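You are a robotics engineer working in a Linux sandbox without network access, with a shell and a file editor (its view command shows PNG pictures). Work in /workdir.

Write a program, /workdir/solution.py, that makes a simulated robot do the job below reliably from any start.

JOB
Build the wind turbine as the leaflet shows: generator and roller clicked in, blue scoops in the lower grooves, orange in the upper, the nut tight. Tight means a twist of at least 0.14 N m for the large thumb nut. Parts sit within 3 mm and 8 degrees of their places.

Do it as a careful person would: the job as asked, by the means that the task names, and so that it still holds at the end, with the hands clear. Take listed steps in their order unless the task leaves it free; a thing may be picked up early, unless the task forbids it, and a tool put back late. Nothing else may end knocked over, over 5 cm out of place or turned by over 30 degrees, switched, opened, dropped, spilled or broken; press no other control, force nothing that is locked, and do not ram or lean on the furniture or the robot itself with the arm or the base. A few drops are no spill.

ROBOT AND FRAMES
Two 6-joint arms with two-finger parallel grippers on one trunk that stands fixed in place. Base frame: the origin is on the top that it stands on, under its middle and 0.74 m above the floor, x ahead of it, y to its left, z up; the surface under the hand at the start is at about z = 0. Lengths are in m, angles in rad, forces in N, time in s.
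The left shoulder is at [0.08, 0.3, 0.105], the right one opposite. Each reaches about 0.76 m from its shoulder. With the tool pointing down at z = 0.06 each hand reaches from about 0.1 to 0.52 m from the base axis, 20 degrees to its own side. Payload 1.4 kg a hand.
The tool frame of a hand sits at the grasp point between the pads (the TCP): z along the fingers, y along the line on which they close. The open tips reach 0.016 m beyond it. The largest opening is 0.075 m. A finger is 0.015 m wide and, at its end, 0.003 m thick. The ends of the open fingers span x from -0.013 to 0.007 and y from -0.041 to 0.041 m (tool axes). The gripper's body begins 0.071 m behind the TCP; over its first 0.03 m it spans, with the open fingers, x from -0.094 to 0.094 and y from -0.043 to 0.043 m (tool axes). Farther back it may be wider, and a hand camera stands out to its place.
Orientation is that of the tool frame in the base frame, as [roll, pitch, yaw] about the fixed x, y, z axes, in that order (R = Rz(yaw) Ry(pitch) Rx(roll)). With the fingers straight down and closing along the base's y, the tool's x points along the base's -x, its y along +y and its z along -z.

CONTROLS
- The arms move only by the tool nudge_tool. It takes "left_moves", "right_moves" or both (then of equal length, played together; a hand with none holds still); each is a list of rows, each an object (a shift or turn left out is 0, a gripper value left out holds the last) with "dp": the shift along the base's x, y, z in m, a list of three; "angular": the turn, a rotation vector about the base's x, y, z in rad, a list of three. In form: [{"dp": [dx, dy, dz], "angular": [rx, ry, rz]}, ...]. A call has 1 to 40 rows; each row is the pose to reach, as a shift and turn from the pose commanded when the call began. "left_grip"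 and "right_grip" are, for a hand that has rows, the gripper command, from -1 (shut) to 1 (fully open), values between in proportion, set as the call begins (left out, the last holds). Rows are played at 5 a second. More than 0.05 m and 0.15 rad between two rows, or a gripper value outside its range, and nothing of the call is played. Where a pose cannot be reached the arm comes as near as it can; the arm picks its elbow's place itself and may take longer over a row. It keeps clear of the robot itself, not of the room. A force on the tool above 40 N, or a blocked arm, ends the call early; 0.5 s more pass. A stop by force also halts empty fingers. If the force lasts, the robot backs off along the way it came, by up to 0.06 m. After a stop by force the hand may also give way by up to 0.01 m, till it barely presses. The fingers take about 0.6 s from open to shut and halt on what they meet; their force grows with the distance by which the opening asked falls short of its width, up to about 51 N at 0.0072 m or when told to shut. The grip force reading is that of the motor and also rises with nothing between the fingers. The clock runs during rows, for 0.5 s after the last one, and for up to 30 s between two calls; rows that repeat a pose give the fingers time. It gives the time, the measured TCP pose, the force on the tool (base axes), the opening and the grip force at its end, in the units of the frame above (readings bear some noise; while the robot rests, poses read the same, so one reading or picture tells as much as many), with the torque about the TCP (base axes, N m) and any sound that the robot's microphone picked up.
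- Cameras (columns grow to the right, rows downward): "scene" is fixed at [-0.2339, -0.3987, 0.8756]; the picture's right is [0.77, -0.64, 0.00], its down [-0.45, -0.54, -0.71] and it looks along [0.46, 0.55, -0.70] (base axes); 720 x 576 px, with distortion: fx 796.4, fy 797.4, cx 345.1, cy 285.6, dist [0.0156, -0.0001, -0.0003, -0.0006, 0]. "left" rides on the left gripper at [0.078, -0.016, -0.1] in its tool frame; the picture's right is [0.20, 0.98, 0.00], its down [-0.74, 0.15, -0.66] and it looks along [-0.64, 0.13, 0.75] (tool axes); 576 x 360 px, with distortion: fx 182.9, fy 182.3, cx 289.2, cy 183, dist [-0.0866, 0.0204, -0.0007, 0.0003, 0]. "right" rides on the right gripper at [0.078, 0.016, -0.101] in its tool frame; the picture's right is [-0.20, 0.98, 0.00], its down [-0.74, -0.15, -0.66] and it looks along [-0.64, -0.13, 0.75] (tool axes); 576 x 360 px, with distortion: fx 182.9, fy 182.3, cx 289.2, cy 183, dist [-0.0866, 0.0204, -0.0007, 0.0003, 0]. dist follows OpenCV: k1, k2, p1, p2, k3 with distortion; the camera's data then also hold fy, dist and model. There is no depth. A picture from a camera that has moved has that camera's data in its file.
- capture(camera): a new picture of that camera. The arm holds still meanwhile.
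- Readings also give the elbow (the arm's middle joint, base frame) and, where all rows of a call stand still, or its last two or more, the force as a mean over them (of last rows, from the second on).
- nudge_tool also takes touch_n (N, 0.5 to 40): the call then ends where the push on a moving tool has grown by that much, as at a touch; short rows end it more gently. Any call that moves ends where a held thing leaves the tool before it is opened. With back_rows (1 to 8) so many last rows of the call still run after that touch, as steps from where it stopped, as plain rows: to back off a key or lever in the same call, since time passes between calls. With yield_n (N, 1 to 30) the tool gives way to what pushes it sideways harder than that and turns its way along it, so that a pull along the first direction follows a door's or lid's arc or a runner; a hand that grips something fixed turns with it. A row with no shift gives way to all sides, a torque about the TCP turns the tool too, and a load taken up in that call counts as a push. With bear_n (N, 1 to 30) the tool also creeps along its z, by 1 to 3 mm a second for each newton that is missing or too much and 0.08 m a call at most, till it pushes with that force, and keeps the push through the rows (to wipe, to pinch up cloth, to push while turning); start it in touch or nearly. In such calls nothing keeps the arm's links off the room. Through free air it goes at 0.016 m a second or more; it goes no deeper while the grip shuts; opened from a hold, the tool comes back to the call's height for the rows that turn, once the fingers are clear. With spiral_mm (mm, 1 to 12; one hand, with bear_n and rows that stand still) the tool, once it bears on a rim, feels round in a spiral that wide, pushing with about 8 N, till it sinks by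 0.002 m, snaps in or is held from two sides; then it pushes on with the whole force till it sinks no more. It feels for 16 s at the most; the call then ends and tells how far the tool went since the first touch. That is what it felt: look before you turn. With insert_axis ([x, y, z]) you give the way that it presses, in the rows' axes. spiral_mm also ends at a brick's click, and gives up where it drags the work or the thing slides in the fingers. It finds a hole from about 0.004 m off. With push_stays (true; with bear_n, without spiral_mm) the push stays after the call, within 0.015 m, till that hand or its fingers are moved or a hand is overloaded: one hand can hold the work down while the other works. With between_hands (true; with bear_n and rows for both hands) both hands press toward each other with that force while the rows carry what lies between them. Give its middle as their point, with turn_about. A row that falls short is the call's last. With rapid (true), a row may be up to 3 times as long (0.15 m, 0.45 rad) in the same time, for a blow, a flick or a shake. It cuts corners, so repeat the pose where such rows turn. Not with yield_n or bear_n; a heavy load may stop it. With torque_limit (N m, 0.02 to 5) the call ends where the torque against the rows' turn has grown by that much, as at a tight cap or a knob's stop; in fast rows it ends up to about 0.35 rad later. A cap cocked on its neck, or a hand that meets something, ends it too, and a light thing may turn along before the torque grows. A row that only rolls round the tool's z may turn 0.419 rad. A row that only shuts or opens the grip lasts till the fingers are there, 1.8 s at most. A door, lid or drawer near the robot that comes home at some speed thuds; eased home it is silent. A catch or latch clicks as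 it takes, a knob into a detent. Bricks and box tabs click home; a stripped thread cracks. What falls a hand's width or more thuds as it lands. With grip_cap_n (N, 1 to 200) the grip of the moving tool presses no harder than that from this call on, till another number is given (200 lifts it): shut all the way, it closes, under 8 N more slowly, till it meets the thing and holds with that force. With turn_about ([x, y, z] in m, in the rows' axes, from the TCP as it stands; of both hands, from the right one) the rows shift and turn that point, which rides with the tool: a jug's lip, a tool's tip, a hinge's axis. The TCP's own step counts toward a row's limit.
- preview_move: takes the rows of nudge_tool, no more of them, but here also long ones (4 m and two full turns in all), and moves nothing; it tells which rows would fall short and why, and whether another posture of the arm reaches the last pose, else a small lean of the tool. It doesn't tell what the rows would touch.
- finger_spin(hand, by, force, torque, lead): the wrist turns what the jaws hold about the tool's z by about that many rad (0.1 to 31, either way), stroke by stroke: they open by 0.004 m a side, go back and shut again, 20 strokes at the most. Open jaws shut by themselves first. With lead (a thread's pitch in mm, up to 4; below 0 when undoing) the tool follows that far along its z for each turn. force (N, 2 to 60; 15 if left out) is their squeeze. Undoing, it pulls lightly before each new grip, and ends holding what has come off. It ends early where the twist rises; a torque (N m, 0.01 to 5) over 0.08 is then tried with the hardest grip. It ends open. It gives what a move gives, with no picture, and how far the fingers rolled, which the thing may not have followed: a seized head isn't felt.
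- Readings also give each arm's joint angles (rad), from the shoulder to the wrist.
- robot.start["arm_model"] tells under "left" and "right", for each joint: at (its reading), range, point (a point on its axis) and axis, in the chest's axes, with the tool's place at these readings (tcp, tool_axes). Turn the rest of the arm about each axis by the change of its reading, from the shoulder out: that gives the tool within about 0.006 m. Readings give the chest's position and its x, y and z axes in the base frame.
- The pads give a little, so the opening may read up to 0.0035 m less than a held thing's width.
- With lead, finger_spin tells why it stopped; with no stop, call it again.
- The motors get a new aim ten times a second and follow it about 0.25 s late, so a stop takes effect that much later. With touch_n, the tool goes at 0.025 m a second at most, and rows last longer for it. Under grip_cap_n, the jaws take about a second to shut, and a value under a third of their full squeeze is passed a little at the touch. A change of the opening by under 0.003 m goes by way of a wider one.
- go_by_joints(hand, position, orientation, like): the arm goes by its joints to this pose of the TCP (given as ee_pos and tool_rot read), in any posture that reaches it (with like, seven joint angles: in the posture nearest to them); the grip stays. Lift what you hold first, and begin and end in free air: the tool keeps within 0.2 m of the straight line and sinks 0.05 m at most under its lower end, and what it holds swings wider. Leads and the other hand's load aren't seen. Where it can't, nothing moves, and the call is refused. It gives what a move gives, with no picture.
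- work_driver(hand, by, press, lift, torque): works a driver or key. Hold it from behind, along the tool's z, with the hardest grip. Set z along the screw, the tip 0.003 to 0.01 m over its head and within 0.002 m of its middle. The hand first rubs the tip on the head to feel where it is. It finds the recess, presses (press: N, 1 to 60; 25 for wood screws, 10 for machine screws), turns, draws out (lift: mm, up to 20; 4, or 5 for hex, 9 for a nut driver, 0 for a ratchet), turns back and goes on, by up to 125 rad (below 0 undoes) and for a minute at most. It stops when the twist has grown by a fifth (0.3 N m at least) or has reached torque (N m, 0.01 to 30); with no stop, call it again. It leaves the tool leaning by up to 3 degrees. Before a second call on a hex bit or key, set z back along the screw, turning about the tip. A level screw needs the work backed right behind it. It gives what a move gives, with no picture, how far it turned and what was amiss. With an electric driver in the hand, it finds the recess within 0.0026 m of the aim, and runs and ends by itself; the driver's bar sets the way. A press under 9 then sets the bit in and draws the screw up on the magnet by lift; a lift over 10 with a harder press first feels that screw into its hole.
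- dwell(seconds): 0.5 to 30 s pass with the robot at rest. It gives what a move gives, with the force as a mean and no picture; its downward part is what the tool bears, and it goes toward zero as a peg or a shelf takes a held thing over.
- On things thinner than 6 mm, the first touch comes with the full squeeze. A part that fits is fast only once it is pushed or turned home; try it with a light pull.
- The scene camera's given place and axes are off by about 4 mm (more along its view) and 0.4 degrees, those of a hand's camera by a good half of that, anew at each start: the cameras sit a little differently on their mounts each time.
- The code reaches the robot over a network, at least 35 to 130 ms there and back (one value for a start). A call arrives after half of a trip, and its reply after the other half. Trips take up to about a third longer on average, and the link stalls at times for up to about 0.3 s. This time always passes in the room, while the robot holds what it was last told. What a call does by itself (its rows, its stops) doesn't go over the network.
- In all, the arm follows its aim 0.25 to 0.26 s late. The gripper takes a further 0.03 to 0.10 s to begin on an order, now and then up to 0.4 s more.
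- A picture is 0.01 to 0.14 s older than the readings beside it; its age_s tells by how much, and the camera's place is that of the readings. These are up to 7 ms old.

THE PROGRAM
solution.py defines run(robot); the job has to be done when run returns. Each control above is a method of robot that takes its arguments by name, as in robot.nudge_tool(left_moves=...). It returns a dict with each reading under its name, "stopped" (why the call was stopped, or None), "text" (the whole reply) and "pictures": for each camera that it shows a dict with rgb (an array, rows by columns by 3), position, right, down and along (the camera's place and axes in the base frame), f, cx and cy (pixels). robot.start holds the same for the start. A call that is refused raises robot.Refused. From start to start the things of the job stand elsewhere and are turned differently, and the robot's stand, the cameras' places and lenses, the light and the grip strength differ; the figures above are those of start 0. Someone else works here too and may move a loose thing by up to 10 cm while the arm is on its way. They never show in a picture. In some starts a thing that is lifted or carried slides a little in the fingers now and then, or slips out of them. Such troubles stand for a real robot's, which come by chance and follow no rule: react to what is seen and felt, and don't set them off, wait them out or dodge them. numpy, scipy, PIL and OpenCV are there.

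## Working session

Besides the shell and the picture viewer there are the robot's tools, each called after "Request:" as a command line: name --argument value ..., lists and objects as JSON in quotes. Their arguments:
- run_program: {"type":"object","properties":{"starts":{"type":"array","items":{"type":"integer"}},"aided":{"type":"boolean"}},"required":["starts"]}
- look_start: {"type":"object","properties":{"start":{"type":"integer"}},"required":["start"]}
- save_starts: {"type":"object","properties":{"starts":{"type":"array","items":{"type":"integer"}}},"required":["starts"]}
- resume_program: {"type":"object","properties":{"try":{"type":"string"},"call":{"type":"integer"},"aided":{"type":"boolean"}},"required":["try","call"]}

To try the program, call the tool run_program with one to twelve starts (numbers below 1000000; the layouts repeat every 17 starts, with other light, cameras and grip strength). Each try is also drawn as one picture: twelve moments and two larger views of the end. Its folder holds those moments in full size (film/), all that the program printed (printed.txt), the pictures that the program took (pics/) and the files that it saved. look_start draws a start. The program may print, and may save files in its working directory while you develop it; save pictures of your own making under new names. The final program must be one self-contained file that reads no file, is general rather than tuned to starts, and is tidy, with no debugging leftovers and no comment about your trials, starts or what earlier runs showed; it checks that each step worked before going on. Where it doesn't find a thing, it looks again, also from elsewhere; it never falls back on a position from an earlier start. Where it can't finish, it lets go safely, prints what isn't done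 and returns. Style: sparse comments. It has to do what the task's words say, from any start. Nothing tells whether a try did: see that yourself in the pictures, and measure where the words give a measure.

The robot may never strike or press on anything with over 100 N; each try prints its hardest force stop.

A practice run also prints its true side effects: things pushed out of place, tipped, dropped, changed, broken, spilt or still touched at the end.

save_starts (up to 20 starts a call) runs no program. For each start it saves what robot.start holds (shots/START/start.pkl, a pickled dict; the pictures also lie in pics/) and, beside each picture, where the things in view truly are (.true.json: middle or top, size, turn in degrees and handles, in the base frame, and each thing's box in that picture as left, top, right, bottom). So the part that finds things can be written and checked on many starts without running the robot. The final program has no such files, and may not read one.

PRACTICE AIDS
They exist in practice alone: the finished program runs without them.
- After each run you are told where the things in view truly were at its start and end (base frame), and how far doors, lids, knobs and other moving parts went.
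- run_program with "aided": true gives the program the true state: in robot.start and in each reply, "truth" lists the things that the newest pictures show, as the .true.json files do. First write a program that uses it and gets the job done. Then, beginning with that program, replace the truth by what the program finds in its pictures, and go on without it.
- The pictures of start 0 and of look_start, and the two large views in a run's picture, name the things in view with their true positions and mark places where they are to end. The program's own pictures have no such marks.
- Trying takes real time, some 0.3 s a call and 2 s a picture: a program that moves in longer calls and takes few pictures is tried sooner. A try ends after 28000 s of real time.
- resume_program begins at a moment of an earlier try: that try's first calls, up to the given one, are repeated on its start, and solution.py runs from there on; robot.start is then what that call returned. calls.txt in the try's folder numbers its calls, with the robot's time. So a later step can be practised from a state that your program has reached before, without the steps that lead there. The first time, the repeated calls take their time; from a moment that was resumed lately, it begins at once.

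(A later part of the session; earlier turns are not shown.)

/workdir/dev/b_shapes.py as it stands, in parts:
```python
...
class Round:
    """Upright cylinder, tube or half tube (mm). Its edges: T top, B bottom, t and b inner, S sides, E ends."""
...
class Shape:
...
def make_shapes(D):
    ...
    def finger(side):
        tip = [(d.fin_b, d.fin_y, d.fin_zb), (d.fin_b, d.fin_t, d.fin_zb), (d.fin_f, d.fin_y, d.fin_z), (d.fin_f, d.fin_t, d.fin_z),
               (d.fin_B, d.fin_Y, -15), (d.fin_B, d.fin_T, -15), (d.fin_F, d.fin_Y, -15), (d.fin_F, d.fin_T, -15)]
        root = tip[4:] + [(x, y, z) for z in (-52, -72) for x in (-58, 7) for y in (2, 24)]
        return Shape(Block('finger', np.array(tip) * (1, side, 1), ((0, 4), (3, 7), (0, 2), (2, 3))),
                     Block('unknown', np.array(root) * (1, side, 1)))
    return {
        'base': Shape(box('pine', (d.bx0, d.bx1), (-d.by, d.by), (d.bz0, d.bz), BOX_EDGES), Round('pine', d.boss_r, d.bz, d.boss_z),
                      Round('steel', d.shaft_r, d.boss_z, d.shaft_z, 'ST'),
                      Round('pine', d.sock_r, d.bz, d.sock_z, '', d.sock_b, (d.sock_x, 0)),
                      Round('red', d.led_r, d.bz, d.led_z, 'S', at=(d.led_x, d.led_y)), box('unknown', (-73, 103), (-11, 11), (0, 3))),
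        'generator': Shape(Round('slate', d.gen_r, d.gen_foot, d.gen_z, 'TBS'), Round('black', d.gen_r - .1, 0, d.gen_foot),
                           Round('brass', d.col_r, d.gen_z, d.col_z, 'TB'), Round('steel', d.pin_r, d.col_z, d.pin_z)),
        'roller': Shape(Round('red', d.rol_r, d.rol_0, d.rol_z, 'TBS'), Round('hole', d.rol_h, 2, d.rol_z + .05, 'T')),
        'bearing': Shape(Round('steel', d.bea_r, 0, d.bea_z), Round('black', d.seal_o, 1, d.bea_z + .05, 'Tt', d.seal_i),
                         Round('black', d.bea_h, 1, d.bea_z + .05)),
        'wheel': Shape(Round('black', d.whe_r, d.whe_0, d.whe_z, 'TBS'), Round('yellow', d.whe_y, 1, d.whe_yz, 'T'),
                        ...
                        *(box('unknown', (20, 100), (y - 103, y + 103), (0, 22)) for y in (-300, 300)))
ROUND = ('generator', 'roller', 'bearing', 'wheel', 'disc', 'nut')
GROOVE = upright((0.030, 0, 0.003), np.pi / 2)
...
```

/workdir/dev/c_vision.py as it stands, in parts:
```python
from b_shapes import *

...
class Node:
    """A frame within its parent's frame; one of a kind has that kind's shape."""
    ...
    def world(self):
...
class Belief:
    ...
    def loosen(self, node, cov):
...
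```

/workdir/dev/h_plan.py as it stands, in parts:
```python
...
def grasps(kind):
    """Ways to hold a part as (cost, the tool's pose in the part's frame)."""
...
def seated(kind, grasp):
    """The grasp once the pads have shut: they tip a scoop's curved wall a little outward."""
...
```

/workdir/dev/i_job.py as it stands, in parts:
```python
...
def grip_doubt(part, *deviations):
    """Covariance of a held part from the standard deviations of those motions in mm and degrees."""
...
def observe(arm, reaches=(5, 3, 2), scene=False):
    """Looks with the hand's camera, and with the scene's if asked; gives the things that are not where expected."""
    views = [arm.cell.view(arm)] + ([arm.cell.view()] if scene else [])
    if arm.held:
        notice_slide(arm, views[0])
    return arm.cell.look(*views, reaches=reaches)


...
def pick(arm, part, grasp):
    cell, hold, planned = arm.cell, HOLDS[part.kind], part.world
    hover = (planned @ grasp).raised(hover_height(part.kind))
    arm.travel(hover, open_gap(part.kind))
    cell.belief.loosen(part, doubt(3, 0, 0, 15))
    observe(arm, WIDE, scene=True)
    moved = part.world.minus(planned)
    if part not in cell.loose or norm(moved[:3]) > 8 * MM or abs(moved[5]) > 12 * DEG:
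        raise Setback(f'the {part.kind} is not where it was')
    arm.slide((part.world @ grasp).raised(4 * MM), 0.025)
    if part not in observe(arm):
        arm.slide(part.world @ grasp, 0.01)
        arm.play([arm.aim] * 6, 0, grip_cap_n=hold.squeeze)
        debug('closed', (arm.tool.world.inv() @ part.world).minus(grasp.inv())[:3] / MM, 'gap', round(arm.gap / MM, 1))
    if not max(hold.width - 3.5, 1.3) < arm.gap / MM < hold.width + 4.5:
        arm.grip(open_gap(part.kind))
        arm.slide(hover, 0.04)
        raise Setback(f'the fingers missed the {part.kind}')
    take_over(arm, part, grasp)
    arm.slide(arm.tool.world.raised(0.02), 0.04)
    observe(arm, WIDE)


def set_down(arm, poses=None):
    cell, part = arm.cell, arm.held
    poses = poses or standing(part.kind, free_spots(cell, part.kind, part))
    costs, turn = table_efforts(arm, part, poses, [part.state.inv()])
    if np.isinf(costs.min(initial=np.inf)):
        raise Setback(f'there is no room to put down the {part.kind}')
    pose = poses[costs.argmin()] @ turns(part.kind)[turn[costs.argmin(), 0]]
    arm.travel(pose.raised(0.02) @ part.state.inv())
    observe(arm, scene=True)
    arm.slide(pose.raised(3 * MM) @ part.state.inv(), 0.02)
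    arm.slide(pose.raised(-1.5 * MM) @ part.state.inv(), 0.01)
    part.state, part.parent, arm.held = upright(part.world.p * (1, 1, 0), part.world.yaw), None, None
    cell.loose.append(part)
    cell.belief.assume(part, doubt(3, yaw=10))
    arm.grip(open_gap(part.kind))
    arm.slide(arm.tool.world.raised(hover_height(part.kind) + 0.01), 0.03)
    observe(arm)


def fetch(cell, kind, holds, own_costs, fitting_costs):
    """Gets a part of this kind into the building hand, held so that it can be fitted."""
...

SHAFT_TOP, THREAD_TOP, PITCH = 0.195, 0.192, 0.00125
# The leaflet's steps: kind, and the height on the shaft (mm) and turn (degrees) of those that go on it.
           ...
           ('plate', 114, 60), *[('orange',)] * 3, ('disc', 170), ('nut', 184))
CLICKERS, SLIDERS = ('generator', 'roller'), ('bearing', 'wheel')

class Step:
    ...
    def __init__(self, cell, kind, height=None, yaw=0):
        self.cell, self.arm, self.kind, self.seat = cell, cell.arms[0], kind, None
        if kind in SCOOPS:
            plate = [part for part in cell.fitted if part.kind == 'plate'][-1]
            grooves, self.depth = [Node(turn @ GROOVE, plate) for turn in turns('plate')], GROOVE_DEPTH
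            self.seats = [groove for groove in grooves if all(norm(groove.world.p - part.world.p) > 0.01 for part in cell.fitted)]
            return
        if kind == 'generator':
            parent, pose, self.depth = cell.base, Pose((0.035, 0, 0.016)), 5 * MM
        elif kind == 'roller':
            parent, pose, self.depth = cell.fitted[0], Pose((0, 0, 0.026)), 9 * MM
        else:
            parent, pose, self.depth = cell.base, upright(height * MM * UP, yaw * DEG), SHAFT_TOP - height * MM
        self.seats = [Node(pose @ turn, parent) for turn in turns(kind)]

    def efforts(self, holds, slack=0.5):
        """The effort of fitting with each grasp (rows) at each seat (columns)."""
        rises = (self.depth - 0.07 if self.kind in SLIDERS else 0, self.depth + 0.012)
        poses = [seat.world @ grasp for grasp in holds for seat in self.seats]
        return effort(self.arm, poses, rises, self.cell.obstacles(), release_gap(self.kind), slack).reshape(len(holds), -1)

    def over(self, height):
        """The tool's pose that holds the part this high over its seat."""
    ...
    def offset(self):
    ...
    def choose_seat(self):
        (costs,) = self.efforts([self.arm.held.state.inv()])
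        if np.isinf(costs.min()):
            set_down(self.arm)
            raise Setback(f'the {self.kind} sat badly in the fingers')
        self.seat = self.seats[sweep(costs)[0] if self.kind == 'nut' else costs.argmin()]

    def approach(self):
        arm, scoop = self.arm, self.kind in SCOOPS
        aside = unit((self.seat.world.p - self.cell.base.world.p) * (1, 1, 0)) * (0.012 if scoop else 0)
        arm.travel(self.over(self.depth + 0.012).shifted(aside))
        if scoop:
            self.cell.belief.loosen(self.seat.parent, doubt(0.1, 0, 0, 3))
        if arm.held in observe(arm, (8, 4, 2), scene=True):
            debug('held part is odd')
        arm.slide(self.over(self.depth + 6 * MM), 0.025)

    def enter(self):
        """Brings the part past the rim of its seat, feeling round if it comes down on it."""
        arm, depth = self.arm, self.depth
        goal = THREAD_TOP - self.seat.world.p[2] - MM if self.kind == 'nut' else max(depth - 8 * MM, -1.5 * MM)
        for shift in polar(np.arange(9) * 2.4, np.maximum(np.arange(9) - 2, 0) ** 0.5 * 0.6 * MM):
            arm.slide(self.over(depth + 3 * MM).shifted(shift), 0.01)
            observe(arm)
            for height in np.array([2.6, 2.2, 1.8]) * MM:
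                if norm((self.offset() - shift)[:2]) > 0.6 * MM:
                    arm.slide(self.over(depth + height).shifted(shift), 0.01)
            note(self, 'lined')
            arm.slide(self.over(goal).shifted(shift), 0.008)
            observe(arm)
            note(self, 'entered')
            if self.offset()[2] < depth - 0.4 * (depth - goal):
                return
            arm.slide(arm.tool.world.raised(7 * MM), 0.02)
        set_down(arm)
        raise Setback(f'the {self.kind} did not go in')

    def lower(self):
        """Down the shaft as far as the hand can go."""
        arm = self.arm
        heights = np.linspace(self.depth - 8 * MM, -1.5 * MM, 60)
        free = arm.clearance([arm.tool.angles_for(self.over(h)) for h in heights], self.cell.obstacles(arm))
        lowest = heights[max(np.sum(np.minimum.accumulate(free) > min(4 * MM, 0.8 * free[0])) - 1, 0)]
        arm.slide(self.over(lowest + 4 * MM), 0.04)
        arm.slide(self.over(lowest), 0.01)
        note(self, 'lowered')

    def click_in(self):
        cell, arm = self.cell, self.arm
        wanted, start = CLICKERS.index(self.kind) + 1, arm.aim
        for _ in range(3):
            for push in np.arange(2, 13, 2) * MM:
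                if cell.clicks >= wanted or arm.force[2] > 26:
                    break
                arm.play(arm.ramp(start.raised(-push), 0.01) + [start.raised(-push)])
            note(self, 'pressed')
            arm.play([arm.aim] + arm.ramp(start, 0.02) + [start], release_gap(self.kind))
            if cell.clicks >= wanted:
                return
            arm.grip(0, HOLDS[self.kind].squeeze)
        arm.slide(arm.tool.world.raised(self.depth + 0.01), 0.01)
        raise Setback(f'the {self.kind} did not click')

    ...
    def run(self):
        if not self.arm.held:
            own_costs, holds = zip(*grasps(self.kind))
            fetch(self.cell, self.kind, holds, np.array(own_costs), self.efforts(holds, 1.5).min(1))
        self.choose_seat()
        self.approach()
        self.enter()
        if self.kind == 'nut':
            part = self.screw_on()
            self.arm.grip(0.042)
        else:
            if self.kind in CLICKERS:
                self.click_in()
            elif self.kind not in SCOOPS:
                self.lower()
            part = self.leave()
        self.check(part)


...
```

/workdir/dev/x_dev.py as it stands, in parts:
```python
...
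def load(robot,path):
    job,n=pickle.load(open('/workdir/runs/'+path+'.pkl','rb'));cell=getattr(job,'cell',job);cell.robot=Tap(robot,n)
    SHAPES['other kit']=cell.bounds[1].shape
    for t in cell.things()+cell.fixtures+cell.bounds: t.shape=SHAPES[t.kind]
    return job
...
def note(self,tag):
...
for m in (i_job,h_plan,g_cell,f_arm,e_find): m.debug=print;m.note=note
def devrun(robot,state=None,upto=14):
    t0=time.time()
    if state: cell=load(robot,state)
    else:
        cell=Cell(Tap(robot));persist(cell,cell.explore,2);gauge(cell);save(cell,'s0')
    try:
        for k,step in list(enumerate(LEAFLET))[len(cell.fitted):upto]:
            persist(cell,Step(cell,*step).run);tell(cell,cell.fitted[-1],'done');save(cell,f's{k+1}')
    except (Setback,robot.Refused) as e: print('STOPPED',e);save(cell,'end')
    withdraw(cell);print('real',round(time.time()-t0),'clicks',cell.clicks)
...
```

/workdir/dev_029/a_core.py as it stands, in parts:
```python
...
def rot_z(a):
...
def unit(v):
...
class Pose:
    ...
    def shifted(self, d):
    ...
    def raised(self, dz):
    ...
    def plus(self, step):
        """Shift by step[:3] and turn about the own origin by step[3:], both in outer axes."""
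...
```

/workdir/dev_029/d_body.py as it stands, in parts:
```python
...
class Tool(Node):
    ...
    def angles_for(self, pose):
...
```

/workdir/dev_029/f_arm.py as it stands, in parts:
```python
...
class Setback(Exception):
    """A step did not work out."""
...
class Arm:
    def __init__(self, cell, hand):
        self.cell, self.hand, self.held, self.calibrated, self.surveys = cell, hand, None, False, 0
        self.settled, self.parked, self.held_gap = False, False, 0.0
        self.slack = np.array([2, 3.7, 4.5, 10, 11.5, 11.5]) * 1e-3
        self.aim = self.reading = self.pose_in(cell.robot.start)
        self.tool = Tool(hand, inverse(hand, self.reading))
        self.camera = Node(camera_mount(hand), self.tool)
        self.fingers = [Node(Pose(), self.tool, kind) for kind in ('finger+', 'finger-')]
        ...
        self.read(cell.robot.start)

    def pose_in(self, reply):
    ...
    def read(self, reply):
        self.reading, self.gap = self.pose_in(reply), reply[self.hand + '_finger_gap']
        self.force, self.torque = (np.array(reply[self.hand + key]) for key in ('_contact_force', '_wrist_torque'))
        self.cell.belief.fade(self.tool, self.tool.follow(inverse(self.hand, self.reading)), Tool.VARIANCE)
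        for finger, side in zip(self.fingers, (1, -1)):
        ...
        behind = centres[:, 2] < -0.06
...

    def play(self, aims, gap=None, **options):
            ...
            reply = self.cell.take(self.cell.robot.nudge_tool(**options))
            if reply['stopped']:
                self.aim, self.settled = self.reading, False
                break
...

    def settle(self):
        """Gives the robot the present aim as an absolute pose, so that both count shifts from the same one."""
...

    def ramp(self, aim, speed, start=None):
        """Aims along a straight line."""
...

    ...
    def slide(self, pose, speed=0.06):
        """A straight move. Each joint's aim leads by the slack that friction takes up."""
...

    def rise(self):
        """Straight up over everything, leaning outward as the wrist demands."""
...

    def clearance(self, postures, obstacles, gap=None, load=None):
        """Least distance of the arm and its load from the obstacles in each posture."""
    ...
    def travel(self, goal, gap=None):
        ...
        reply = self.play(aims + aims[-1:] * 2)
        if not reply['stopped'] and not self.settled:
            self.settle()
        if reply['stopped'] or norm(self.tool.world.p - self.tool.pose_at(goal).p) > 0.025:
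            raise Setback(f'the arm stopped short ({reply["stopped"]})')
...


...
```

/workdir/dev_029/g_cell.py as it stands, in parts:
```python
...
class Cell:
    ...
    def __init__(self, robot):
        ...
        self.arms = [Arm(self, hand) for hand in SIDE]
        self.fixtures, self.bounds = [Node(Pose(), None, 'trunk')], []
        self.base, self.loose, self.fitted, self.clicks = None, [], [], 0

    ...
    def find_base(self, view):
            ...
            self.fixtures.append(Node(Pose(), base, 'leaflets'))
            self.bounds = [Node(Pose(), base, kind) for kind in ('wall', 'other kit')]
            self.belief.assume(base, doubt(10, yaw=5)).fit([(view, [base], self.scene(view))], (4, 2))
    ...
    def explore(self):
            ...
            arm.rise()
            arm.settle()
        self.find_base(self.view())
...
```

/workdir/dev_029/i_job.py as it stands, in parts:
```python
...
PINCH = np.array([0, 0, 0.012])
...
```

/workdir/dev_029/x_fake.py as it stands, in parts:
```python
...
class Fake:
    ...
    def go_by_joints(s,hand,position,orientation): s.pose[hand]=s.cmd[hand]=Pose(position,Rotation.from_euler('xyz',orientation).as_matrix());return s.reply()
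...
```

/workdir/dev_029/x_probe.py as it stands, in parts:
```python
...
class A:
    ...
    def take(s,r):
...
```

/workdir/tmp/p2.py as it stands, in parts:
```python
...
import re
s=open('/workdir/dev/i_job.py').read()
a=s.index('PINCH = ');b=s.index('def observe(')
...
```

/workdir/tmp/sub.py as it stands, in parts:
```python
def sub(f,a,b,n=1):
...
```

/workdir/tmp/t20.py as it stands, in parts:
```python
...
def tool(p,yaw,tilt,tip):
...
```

```bash
cd /workdir && grep -h "let go" runs/02[89]*/printed.txt | awk '{print $3,$4}' | sort | uniq -c | tr '\n' ';'; cat > tmp/p4.py <<'E'
from sub import sub
sub('b_shapes',"Round('steel', d.shaft_r, d.boss_z, d.shaft_z, 'ST'),","Round('steel', d.shaft_r, d.boss_z, d.shaft_z, 'S'), Round('steel', 3, d.shaft_z, 198),")
sub('b_shapes',"ROUND = (","SHAPES['trunk margin'] = Shape(Round('unknown', 65, 0, 42))\nROUND = (")
sub('g_cell',"self.fixtures, self.bounds = [Node(Pose(), None, 'trunk')], []","self.fixtures, self.bounds = [Node(Pose(), None, 'trunk')], [Node(Pose(), None, 'trunk margin')]")
sub('g_cell',"self.bounds = [Node(Pose(), base, kind)","self.bounds += [Node(Pose(), base, kind)")
sub('x_dev',"cell.bounds[1].shape","cell.bounds[-1].shape",2)
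sub('f_arm',"self.settled, self.parked, self.held_gap = False, False, 0.0","self.parked, self.held_gap = False, 0.0")
sub('f_arm',"""        self.reading, self.gap = self.pose_in(reply), reply[self.hand + '_finger_gap']
""","""        self.reading, self.gap = self.pose_in(reply), reply[self.hand + '_finger_gap']
        self.joints = list(reply[self.hand + '_joint angles'])
""")
s=open('/workdir/dev/f_arm.py').read()
a=s.index("            if reply['stopped']:\n");b=s.index('    def ramp(')
s=s[:a]+'''            if reply['stopped'] or 'out of reach' in reply['text']:
                self.aim = self.reading
                break
            self.aim = self.aim.plus(steps[-1])
        self.check_hold()
        return reply

    def inch(self, shift=(0, 0, 0)):
        """A tiny step to an absolute aim, which the arm keeps more closely than a row."""
        aim = self.aim.shifted(shift)
        reply = self.cell.take(self.cell.robot.go_by_joints(
            hand=self.hand, position=aim.p.tolist(), like=self.joints,
            orientation=Rotation.from_matrix(aim.R).as_euler('xyz').tolist()))
        self.aim = self.reading if reply['stopped'] else aim
        self.check_hold()

    def check_hold(self):
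        if self.held and self.gap < max(self.held_gap - 5 * MM, 1.2 * MM):
            kind, self.held = self.held.kind, None
            raise Setback(f'the {kind} slipped out of the fingers')

'''+s[b:]
s=s.replace('''    def rise(self):''','''    def sink(self, point, goal, steer_above=0.0, press=5.0):
        """Lowers a point of the tool to a goal by millimetres, steering as it goes; a touch ends it."""
        forces = []
        for _ in range(25):
            miss = goal - self.tool.world(point)
            if miss[2] > -0.5 * MM or len(forces) > 4 and forces[-1] > max(forces[:4]) + press:
                break
            self.inch(np.r_[np.clip(0.65 * miss[:2], -2 * MM, 2 * MM) * (-miss[2] > steer_above), -MM])
            forces.append(self.force[2])
        debug('   sink', *forces)

    def rise(self):''')
s=s.replace("""        if not reply['stopped'] and not self.settled:
            self.settle()
""","")
open('/workdir/dev/f_arm.py','w').write(s)
sub('g_cell',"arm.settle()","arm.inch()")
sub('i_job',"""    arm.slide((part.world @ grasp).raised(4 * MM), 0.025)
    if part not in observe(arm):
        arm.slide(part.world @ grasp, 0.01)
""","""    arm.slide((part.world @ grasp).raised(6 * MM), 0.025)
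    if part not in observe(arm):
        arm.sink(PINCH, (part.world @ grasp)(PINCH))
""")
sub('i_job',"""    arm.slide(pose.raised(3 * MM) @ part.state.inv(), 0.02)
    arm.slide(pose.raised(-1.5 * MM) @ part.state.inv(), 0.01)
""","""    arm.slide(pose.raised(6 * MM) @ part.state.inv(), 0.02)
    arm.sink(part.state.p, pose.p - 4 * MM * UP, 4 * MM, press=2)
""")
sub('i_job',"0.195, 0.192, 0.00125","0.198, 0.192, 0.00125")
sub('i_job',"CLICKERS, SLIDERS =","""# Where a part is tried next if it comes down on the rim: along the pads and across them (mm).
SEARCH = ((0, 0), (1.2, 0), (-1.2, 0), (0, 1.1), (0, -1.1), (0, 0), (2.3, 0), (-2.3, 0))
CLICKERS, SLIDERS =""")
sub('i_job',"else 0, self.depth + 0.012)","else 0, self.depth + 0.011)")
sub('i_job',"""        aside = unit(""","""        aside = unit(""")
sub('i_job',"""        arm.slide(self.over(self.depth + 6 * MM), 0.025)
""","")
s=open('/workdir/dev/i_job.py').read()
a=s.index("    def enter(self)");b=s.index('    def click_in(')
s=s[:a]+'''    def enter(self):
        """Brings the part past the rim of its seat, feeling round if it comes down on it."""
        arm = self.arm
        dip = SHAFT_TOP - THREAD_TOP if self.kind == 'nut' else min(self.depth, 8 * MM)
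        for along, across in SEARCH:
            shift = rot_z(arm.tool.world.yaw) @ (along, across, 0) * MM
            arm.slide(self.over(self.depth + 7 * MM).shifted(shift), 0.02)
            observe(arm)
            if self.offset()[2] < self.depth + 4.5 * MM or arm.held.world.lean > 1.5 * DEG:
                arm.slide(self.over(self.depth + 7 * MM).shifted(shift), 0.02)
            note(self, 'lined')
            arm.sink(arm.held.state.p, self.seat.world.p + shift + (self.depth - dip - 2 * MM) * UP, dip + 2 * MM)
            note(self, 'entered')
            if self.offset()[2] < self.depth - 0.6 * dip:
                return
            arm.slide(arm.tool.world.raised(6 * MM), 0.02)
            self.cell.belief.loosen(arm.held, grip_doubt(arm.held, 0.3, 0.1, 0.5, 0.3, 1.5, 1))
        set_down(arm)
        raise Setback(f'the {self.kind} did not go in')

    def lower(self):
        """Down the shaft as far as the hand can go."""
        arm = self.arm
        if self.kind in SLIDERS:
            heights = np.linspace(self.depth - 8 * MM, 0, 60)
            free = arm.clearance([arm.tool.angles_for(self.over(h)) for h in heights], [self.cell.base], 0.06)
            arm.slide(self.over(heights[np.argmax(np.r_[free[1:], 0] < 8 * MM)]), 0.04)
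        else:
            arm.slide(self.over(min(6 * MM, self.offset()[2])), 0.04)
            arm.sink(arm.held.state.p, self.seat.world.p, self.depth, press=14)
        note(self, 'lowered')

'''+s[b:]
s=s.replace('''        self.cell, self.arm, self.kind, self.seat = cell, cell.arms[0], kind, None
''','''        self.cell, self.arm, self.kind, self.seat = cell, cell.arms[0], kind, None
        costs, self.holds = zip(*grasps(kind))
        self.costs = np.array(costs)
''')
s=s.replace('''        if np.isinf(costs.min()):
            set_down(self.arm)
''','''        if np.isinf(costs.min()):
            self.costs += [2 * (abs(grasp.lean - self.arm.held.state.lean) < 5 * DEG) for grasp in self.holds]
            set_down(self.arm)
''')
s=s.replace('''            own_costs, holds = zip(*grasps(self.kind))
            fetch(self.cell, self.kind, holds, np.array(own_costs), self.efforts(holds, 1.5).min(1))
''','''            fitting = self.efforts([seated(self.kind, grasp) for grasp in self.holds], 1.5).min(1)
            fetch(self.cell, self.kind, self.holds, self.costs, fitting)
''')
s=s.replace("    if arm.held:\n        notice_slide","    if arm.held and arm.held.kind != 'bearing':\n        notice_slide")
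open('/workdir/dev/i_job.py','w').write(s)
s=open('/workdir/dev/x_dev.py').read()
s=s.replace('def devrun(robot,state=None,upto=14):','''def devrun(robot,*a,**k):
    import contextlib,re
    try:
        with open('v.txt','w') as f,contextlib.redirect_stdout(f): _devrun(robot,*a,**k)
    finally:
        L=open('v.txt').read().split('\\n')
        print(*[l[:90] for l in L if re.match('Trying|STOP|CHECK|real|slid|The ',l) or 'thud' in l or 'pop' in l or 'out of reach' in l or 'force' in l][-14:],sep='\\n')
        print('tries',''.join(l.split()[1][0] for l in L if ' entered ' in l))
def _devrun(robot,state=None,upto=14):''')
open('/workdir/dev/x_dev.py','w').write(s)
E
PYTHONPATH=tmp python3 tmp/p4.py; cat tmp/t32.py; cat dev/x_fake.py | head -60; cat tmp/fake.py
```

```text
      5 bearing False;     13 blue False;      4 disc False;      5 generator False;      3 nut False;     12 orange False;      9 plate False;      5 roller False;      5 wheel False;import sys,os;sys.path.insert(0,'/workdir/dev');os.chdir('/workdir/tmp/f')
from x_fake import *
np.set_printoptions(precision=1)
def mk(i):
    d,parts,base=load_start(i);r=type('R',(),dict(start=d));cell=Cell(r);cell.base=base;cell.loose=parts
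    SHAPES['other kit'].solids[0].clearings=[base.world.local(p.world.p)[:2] for p in parts]
    cell.fixtures.append(Node(Pose(), base, 'leaflets'));cell.bounds = [Node(Pose(), base, kind) for kind in ('wall', 'other kit')]
    return cell
if __name__=='__main__':
  for i in map(int,sys.argv[1:]):
    cell=mk(i);out=[];t0=time.time()
    for step in LEAFLET:
        st=Step(cell,*step);k=st.kind;own,holds=zip(*grasps(k));E=st.efforts(holds,1.5);part=Node(Pose(),None,k);best=E.min(0).argmin()
        if any(p.kind==k for p in cell.loose):
            try:
                p=plan_fetch(cell,k,holds,np.array(own),E.min(1));part=p.part;out.append(f'{k[:3]} {p.cost:.1f}'+(p.arm.hand[0].upper() if p.spot else ''))
                if not p.spot: best=st.efforts([p.grasp])[0].argmin()
            except Setback: part=[p for p in cell.loose if p.kind==k][0];out.append(f'{k[:3]} NONE fit{E.min():.1f} {(part.world.p[:2]*1e3).round()} {part.world.yaw/DEG:.0f}')
            cell.loose.remove(part)
        else: out.append(f'{k[:3]} -{E.min():.1f}')
        part.state,part.parent=st.seats[best].state,st.seats[best].parent;cell.fitted.append(part)
    print(i,', '.join(out),round(time.time()-t0),flush=True)
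"""Kinematic stand-in for the robot, to debug program logic offline."""
from x_dev import *
LOG[0]=0
RGB=np.array(list(COLOURS.values()),np.float32)
WIDTH={'generator':28,'roller':14,'bearing':22,'wheel':56,'plate':18,'blue':2,'orange':2,'disc':18,'nut':30}
class Fake:
    class Refused(Exception): pass
    def __init__(s,i):
        s.start,s.parts,s.base=load_start(i);s.t=0;s.rng=np.random.default_rng(i);s.twin=Cell(s);s.arms={a.hand:a for a in s.twin.arms}
        s.twin.base=s.base;s.twin.loose=s.parts;s.twin.fixtures.append(Node(Pose(),s.base,'leaflets'));s.turn=0
        for k in KIT:
            while s.twin.missing(k):
                p=s.base.world.p+[s.rng.uniform(-.2,.12),s.rng.uniform(-.3,.35),0]
                if all(norm(p-t.world.p)>t.shape.radius+SHAPES[k].radius+.025 for t in s.twin.things()) and norm(p[:2]-(.06,.3))>.18: s.parts.append(Node(Pose(p),None,k))
        s.pose={h:a.reading for h,a in s.arms.items()};s.cmd=dict(s.pose);s.gap={h:.075 for h in SIDE};s.held={h:None for h in SIDE}
        for a in s.arms.values(): a.tool.correct(s.rng.normal(size=24)*np.sqrt(Tool.VARIANCE)*.6,0)
        s.pics=dict(s.start['pictures']);s.start=dict(s.start,pictures={c:s.capture(c)['pictures'][c] for c in s.pics},truth=s.truth())
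    def truth(s):
        N={v:k for k,v in KIND.items()}
        return [dict(name=N[t.kind],centre=t.world((.009*(t.kind in SCOOPS),0,t.shape.height/2)).tolist(),yaw=t.world.yaw/DEG-90*(t.kind in SCOOPS),tilt=round(t.world.lean/DEG),foot_top_z=[t.world.p[2],0]) for t in s.parts]
    def capture(s,camera):
        node=s.twin.scene_camera if camera=='scene' else s.arms[camera].camera;pic=s.pics[camera];v=View(pic,node);h,w=pic['rgb'].shape[:2]
        if 'rays' not in pic: pic['rays']=v.rays(np.stack(np.meshgrid(np.arange(w),np.arange(h)),-1).astype(float))@node.world.R
        im=RGB[cast(s.twin.scene(v),node.world.p,pic['rays']@node.world.R.T)[1]].reshape(h,w,3)
        return dict(pictures={camera:dict(pic,rgb=cv2.GaussianBlur(im,(0,0),.8).astype(np.uint8))},text='',truth=s.truth())
    def reply(s):
        r=dict(time=round(s.t,1),stopped=None,text=s.__dict__.pop('sound',''))
        for h,P in s.pose.items(): r.update({h+'_ee_pos':P.p.tolist(),h+'_tool_rot':Rotation.from_matrix(P.R).as_euler('xyz').tolist(),h+'_finger_gap':s.gap[h],h+'_contact_force':[0,0,0],h+'_wrist_torque':[0,0,.6*(s.turn>6)],h+'_grip_force':0})
        return s.twin.take(r)
    def floor(s,t):
        if norm((t.world.p-s.base.world.p)[:2])>.045: return 0
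        return dict(generator=16,roller=42,bearing=37,wheel=45,plate=58+56*any(x.kind=='plate' and x is not t and x.world.p[2]>.03 for x in s.parts),blue=61,orange=117,disc=170,nut=184)[t.kind]*MM
    def go_by_joints(s,hand,position,orientation): s.pose[hand]=s.cmd[hand]=Pose(position,Rotation.from_euler('xyz',orientation).as_matrix());return s.reply()
    def dwell(s,seconds): s.t+=seconds;return s.reply()
    def nudge_tool(s,**k):
        for h,a in s.arms.items():
            rows=k.get(h+'_moves')
            if not rows: continue
            st=np.array([[0]*6]+[r['dp']+r['angular'] for r in rows]);ps=[s.cmd[h].plus(x) for x in st];d=np.array([b.minus(c) for c,b in zip(ps,ps[1:])])
            assert len(rows)<=40 and norm(d[:,:3]).max()<=.05 and norm(d[:,3:]).max()<=.15,d
            g=k.get(h+'_grip');t=s.held[h]
            if g is not None:
                g=.0375*(g+1)
                if t and g>s.gap[h]:
                    W=t.world;z=s.floor(t);t.parent=None;t.state=upright((*W.p[:2],z),W.yaw);s.held[h]=t=None;print(f'   (fake: fell {(W.p[2]-z)*1000:.0f} mm)')
                elif not t:
                    for x in s.parts:
                        if g<WIDTH[x.kind]*MM<s.gap[h] and min(q.distance(x.world.local(a.tool.world([(0.003,0,.012)])))[0] for q in x.shape.solids)<.003:
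                            x.state=a.tool.world.inv()@x.world;x.parent=a.tool;s.held[h]=t=x;s.gap[h]=WIDTH[x.kind]*MM-.0005;break
                if not t: s.gap[h]=g
            s.pose[h]=s.cmd[h]=ps[-1];s.t+=.2*len(rows)+.5
            if t:
                s.reply();s.pose[h]=s.pose[h].raised(max(0,s.floor(t)-t.world.p[2]));s.turn+='torque_limit' in k
                if t.kind in CLICKERS and s.floor(t)>max(t.world.p[2],0) and not hasattr(t,'snap'): t.snap=s.sound='heard: snap'
        return s.reply()
import sys,os;sys.path.insert(0,'/workdir/dev');sys.path.insert(0,'/workdir');os.chdir('/workdir/tmp/f')
from x_fake import *
import traceback
for i in sys.argv[1:]:
    print('=====',i,flush=True)
    try: devrun(Fake(int(i)),upto=13)
    except Exception: traceback.print_exc()
```

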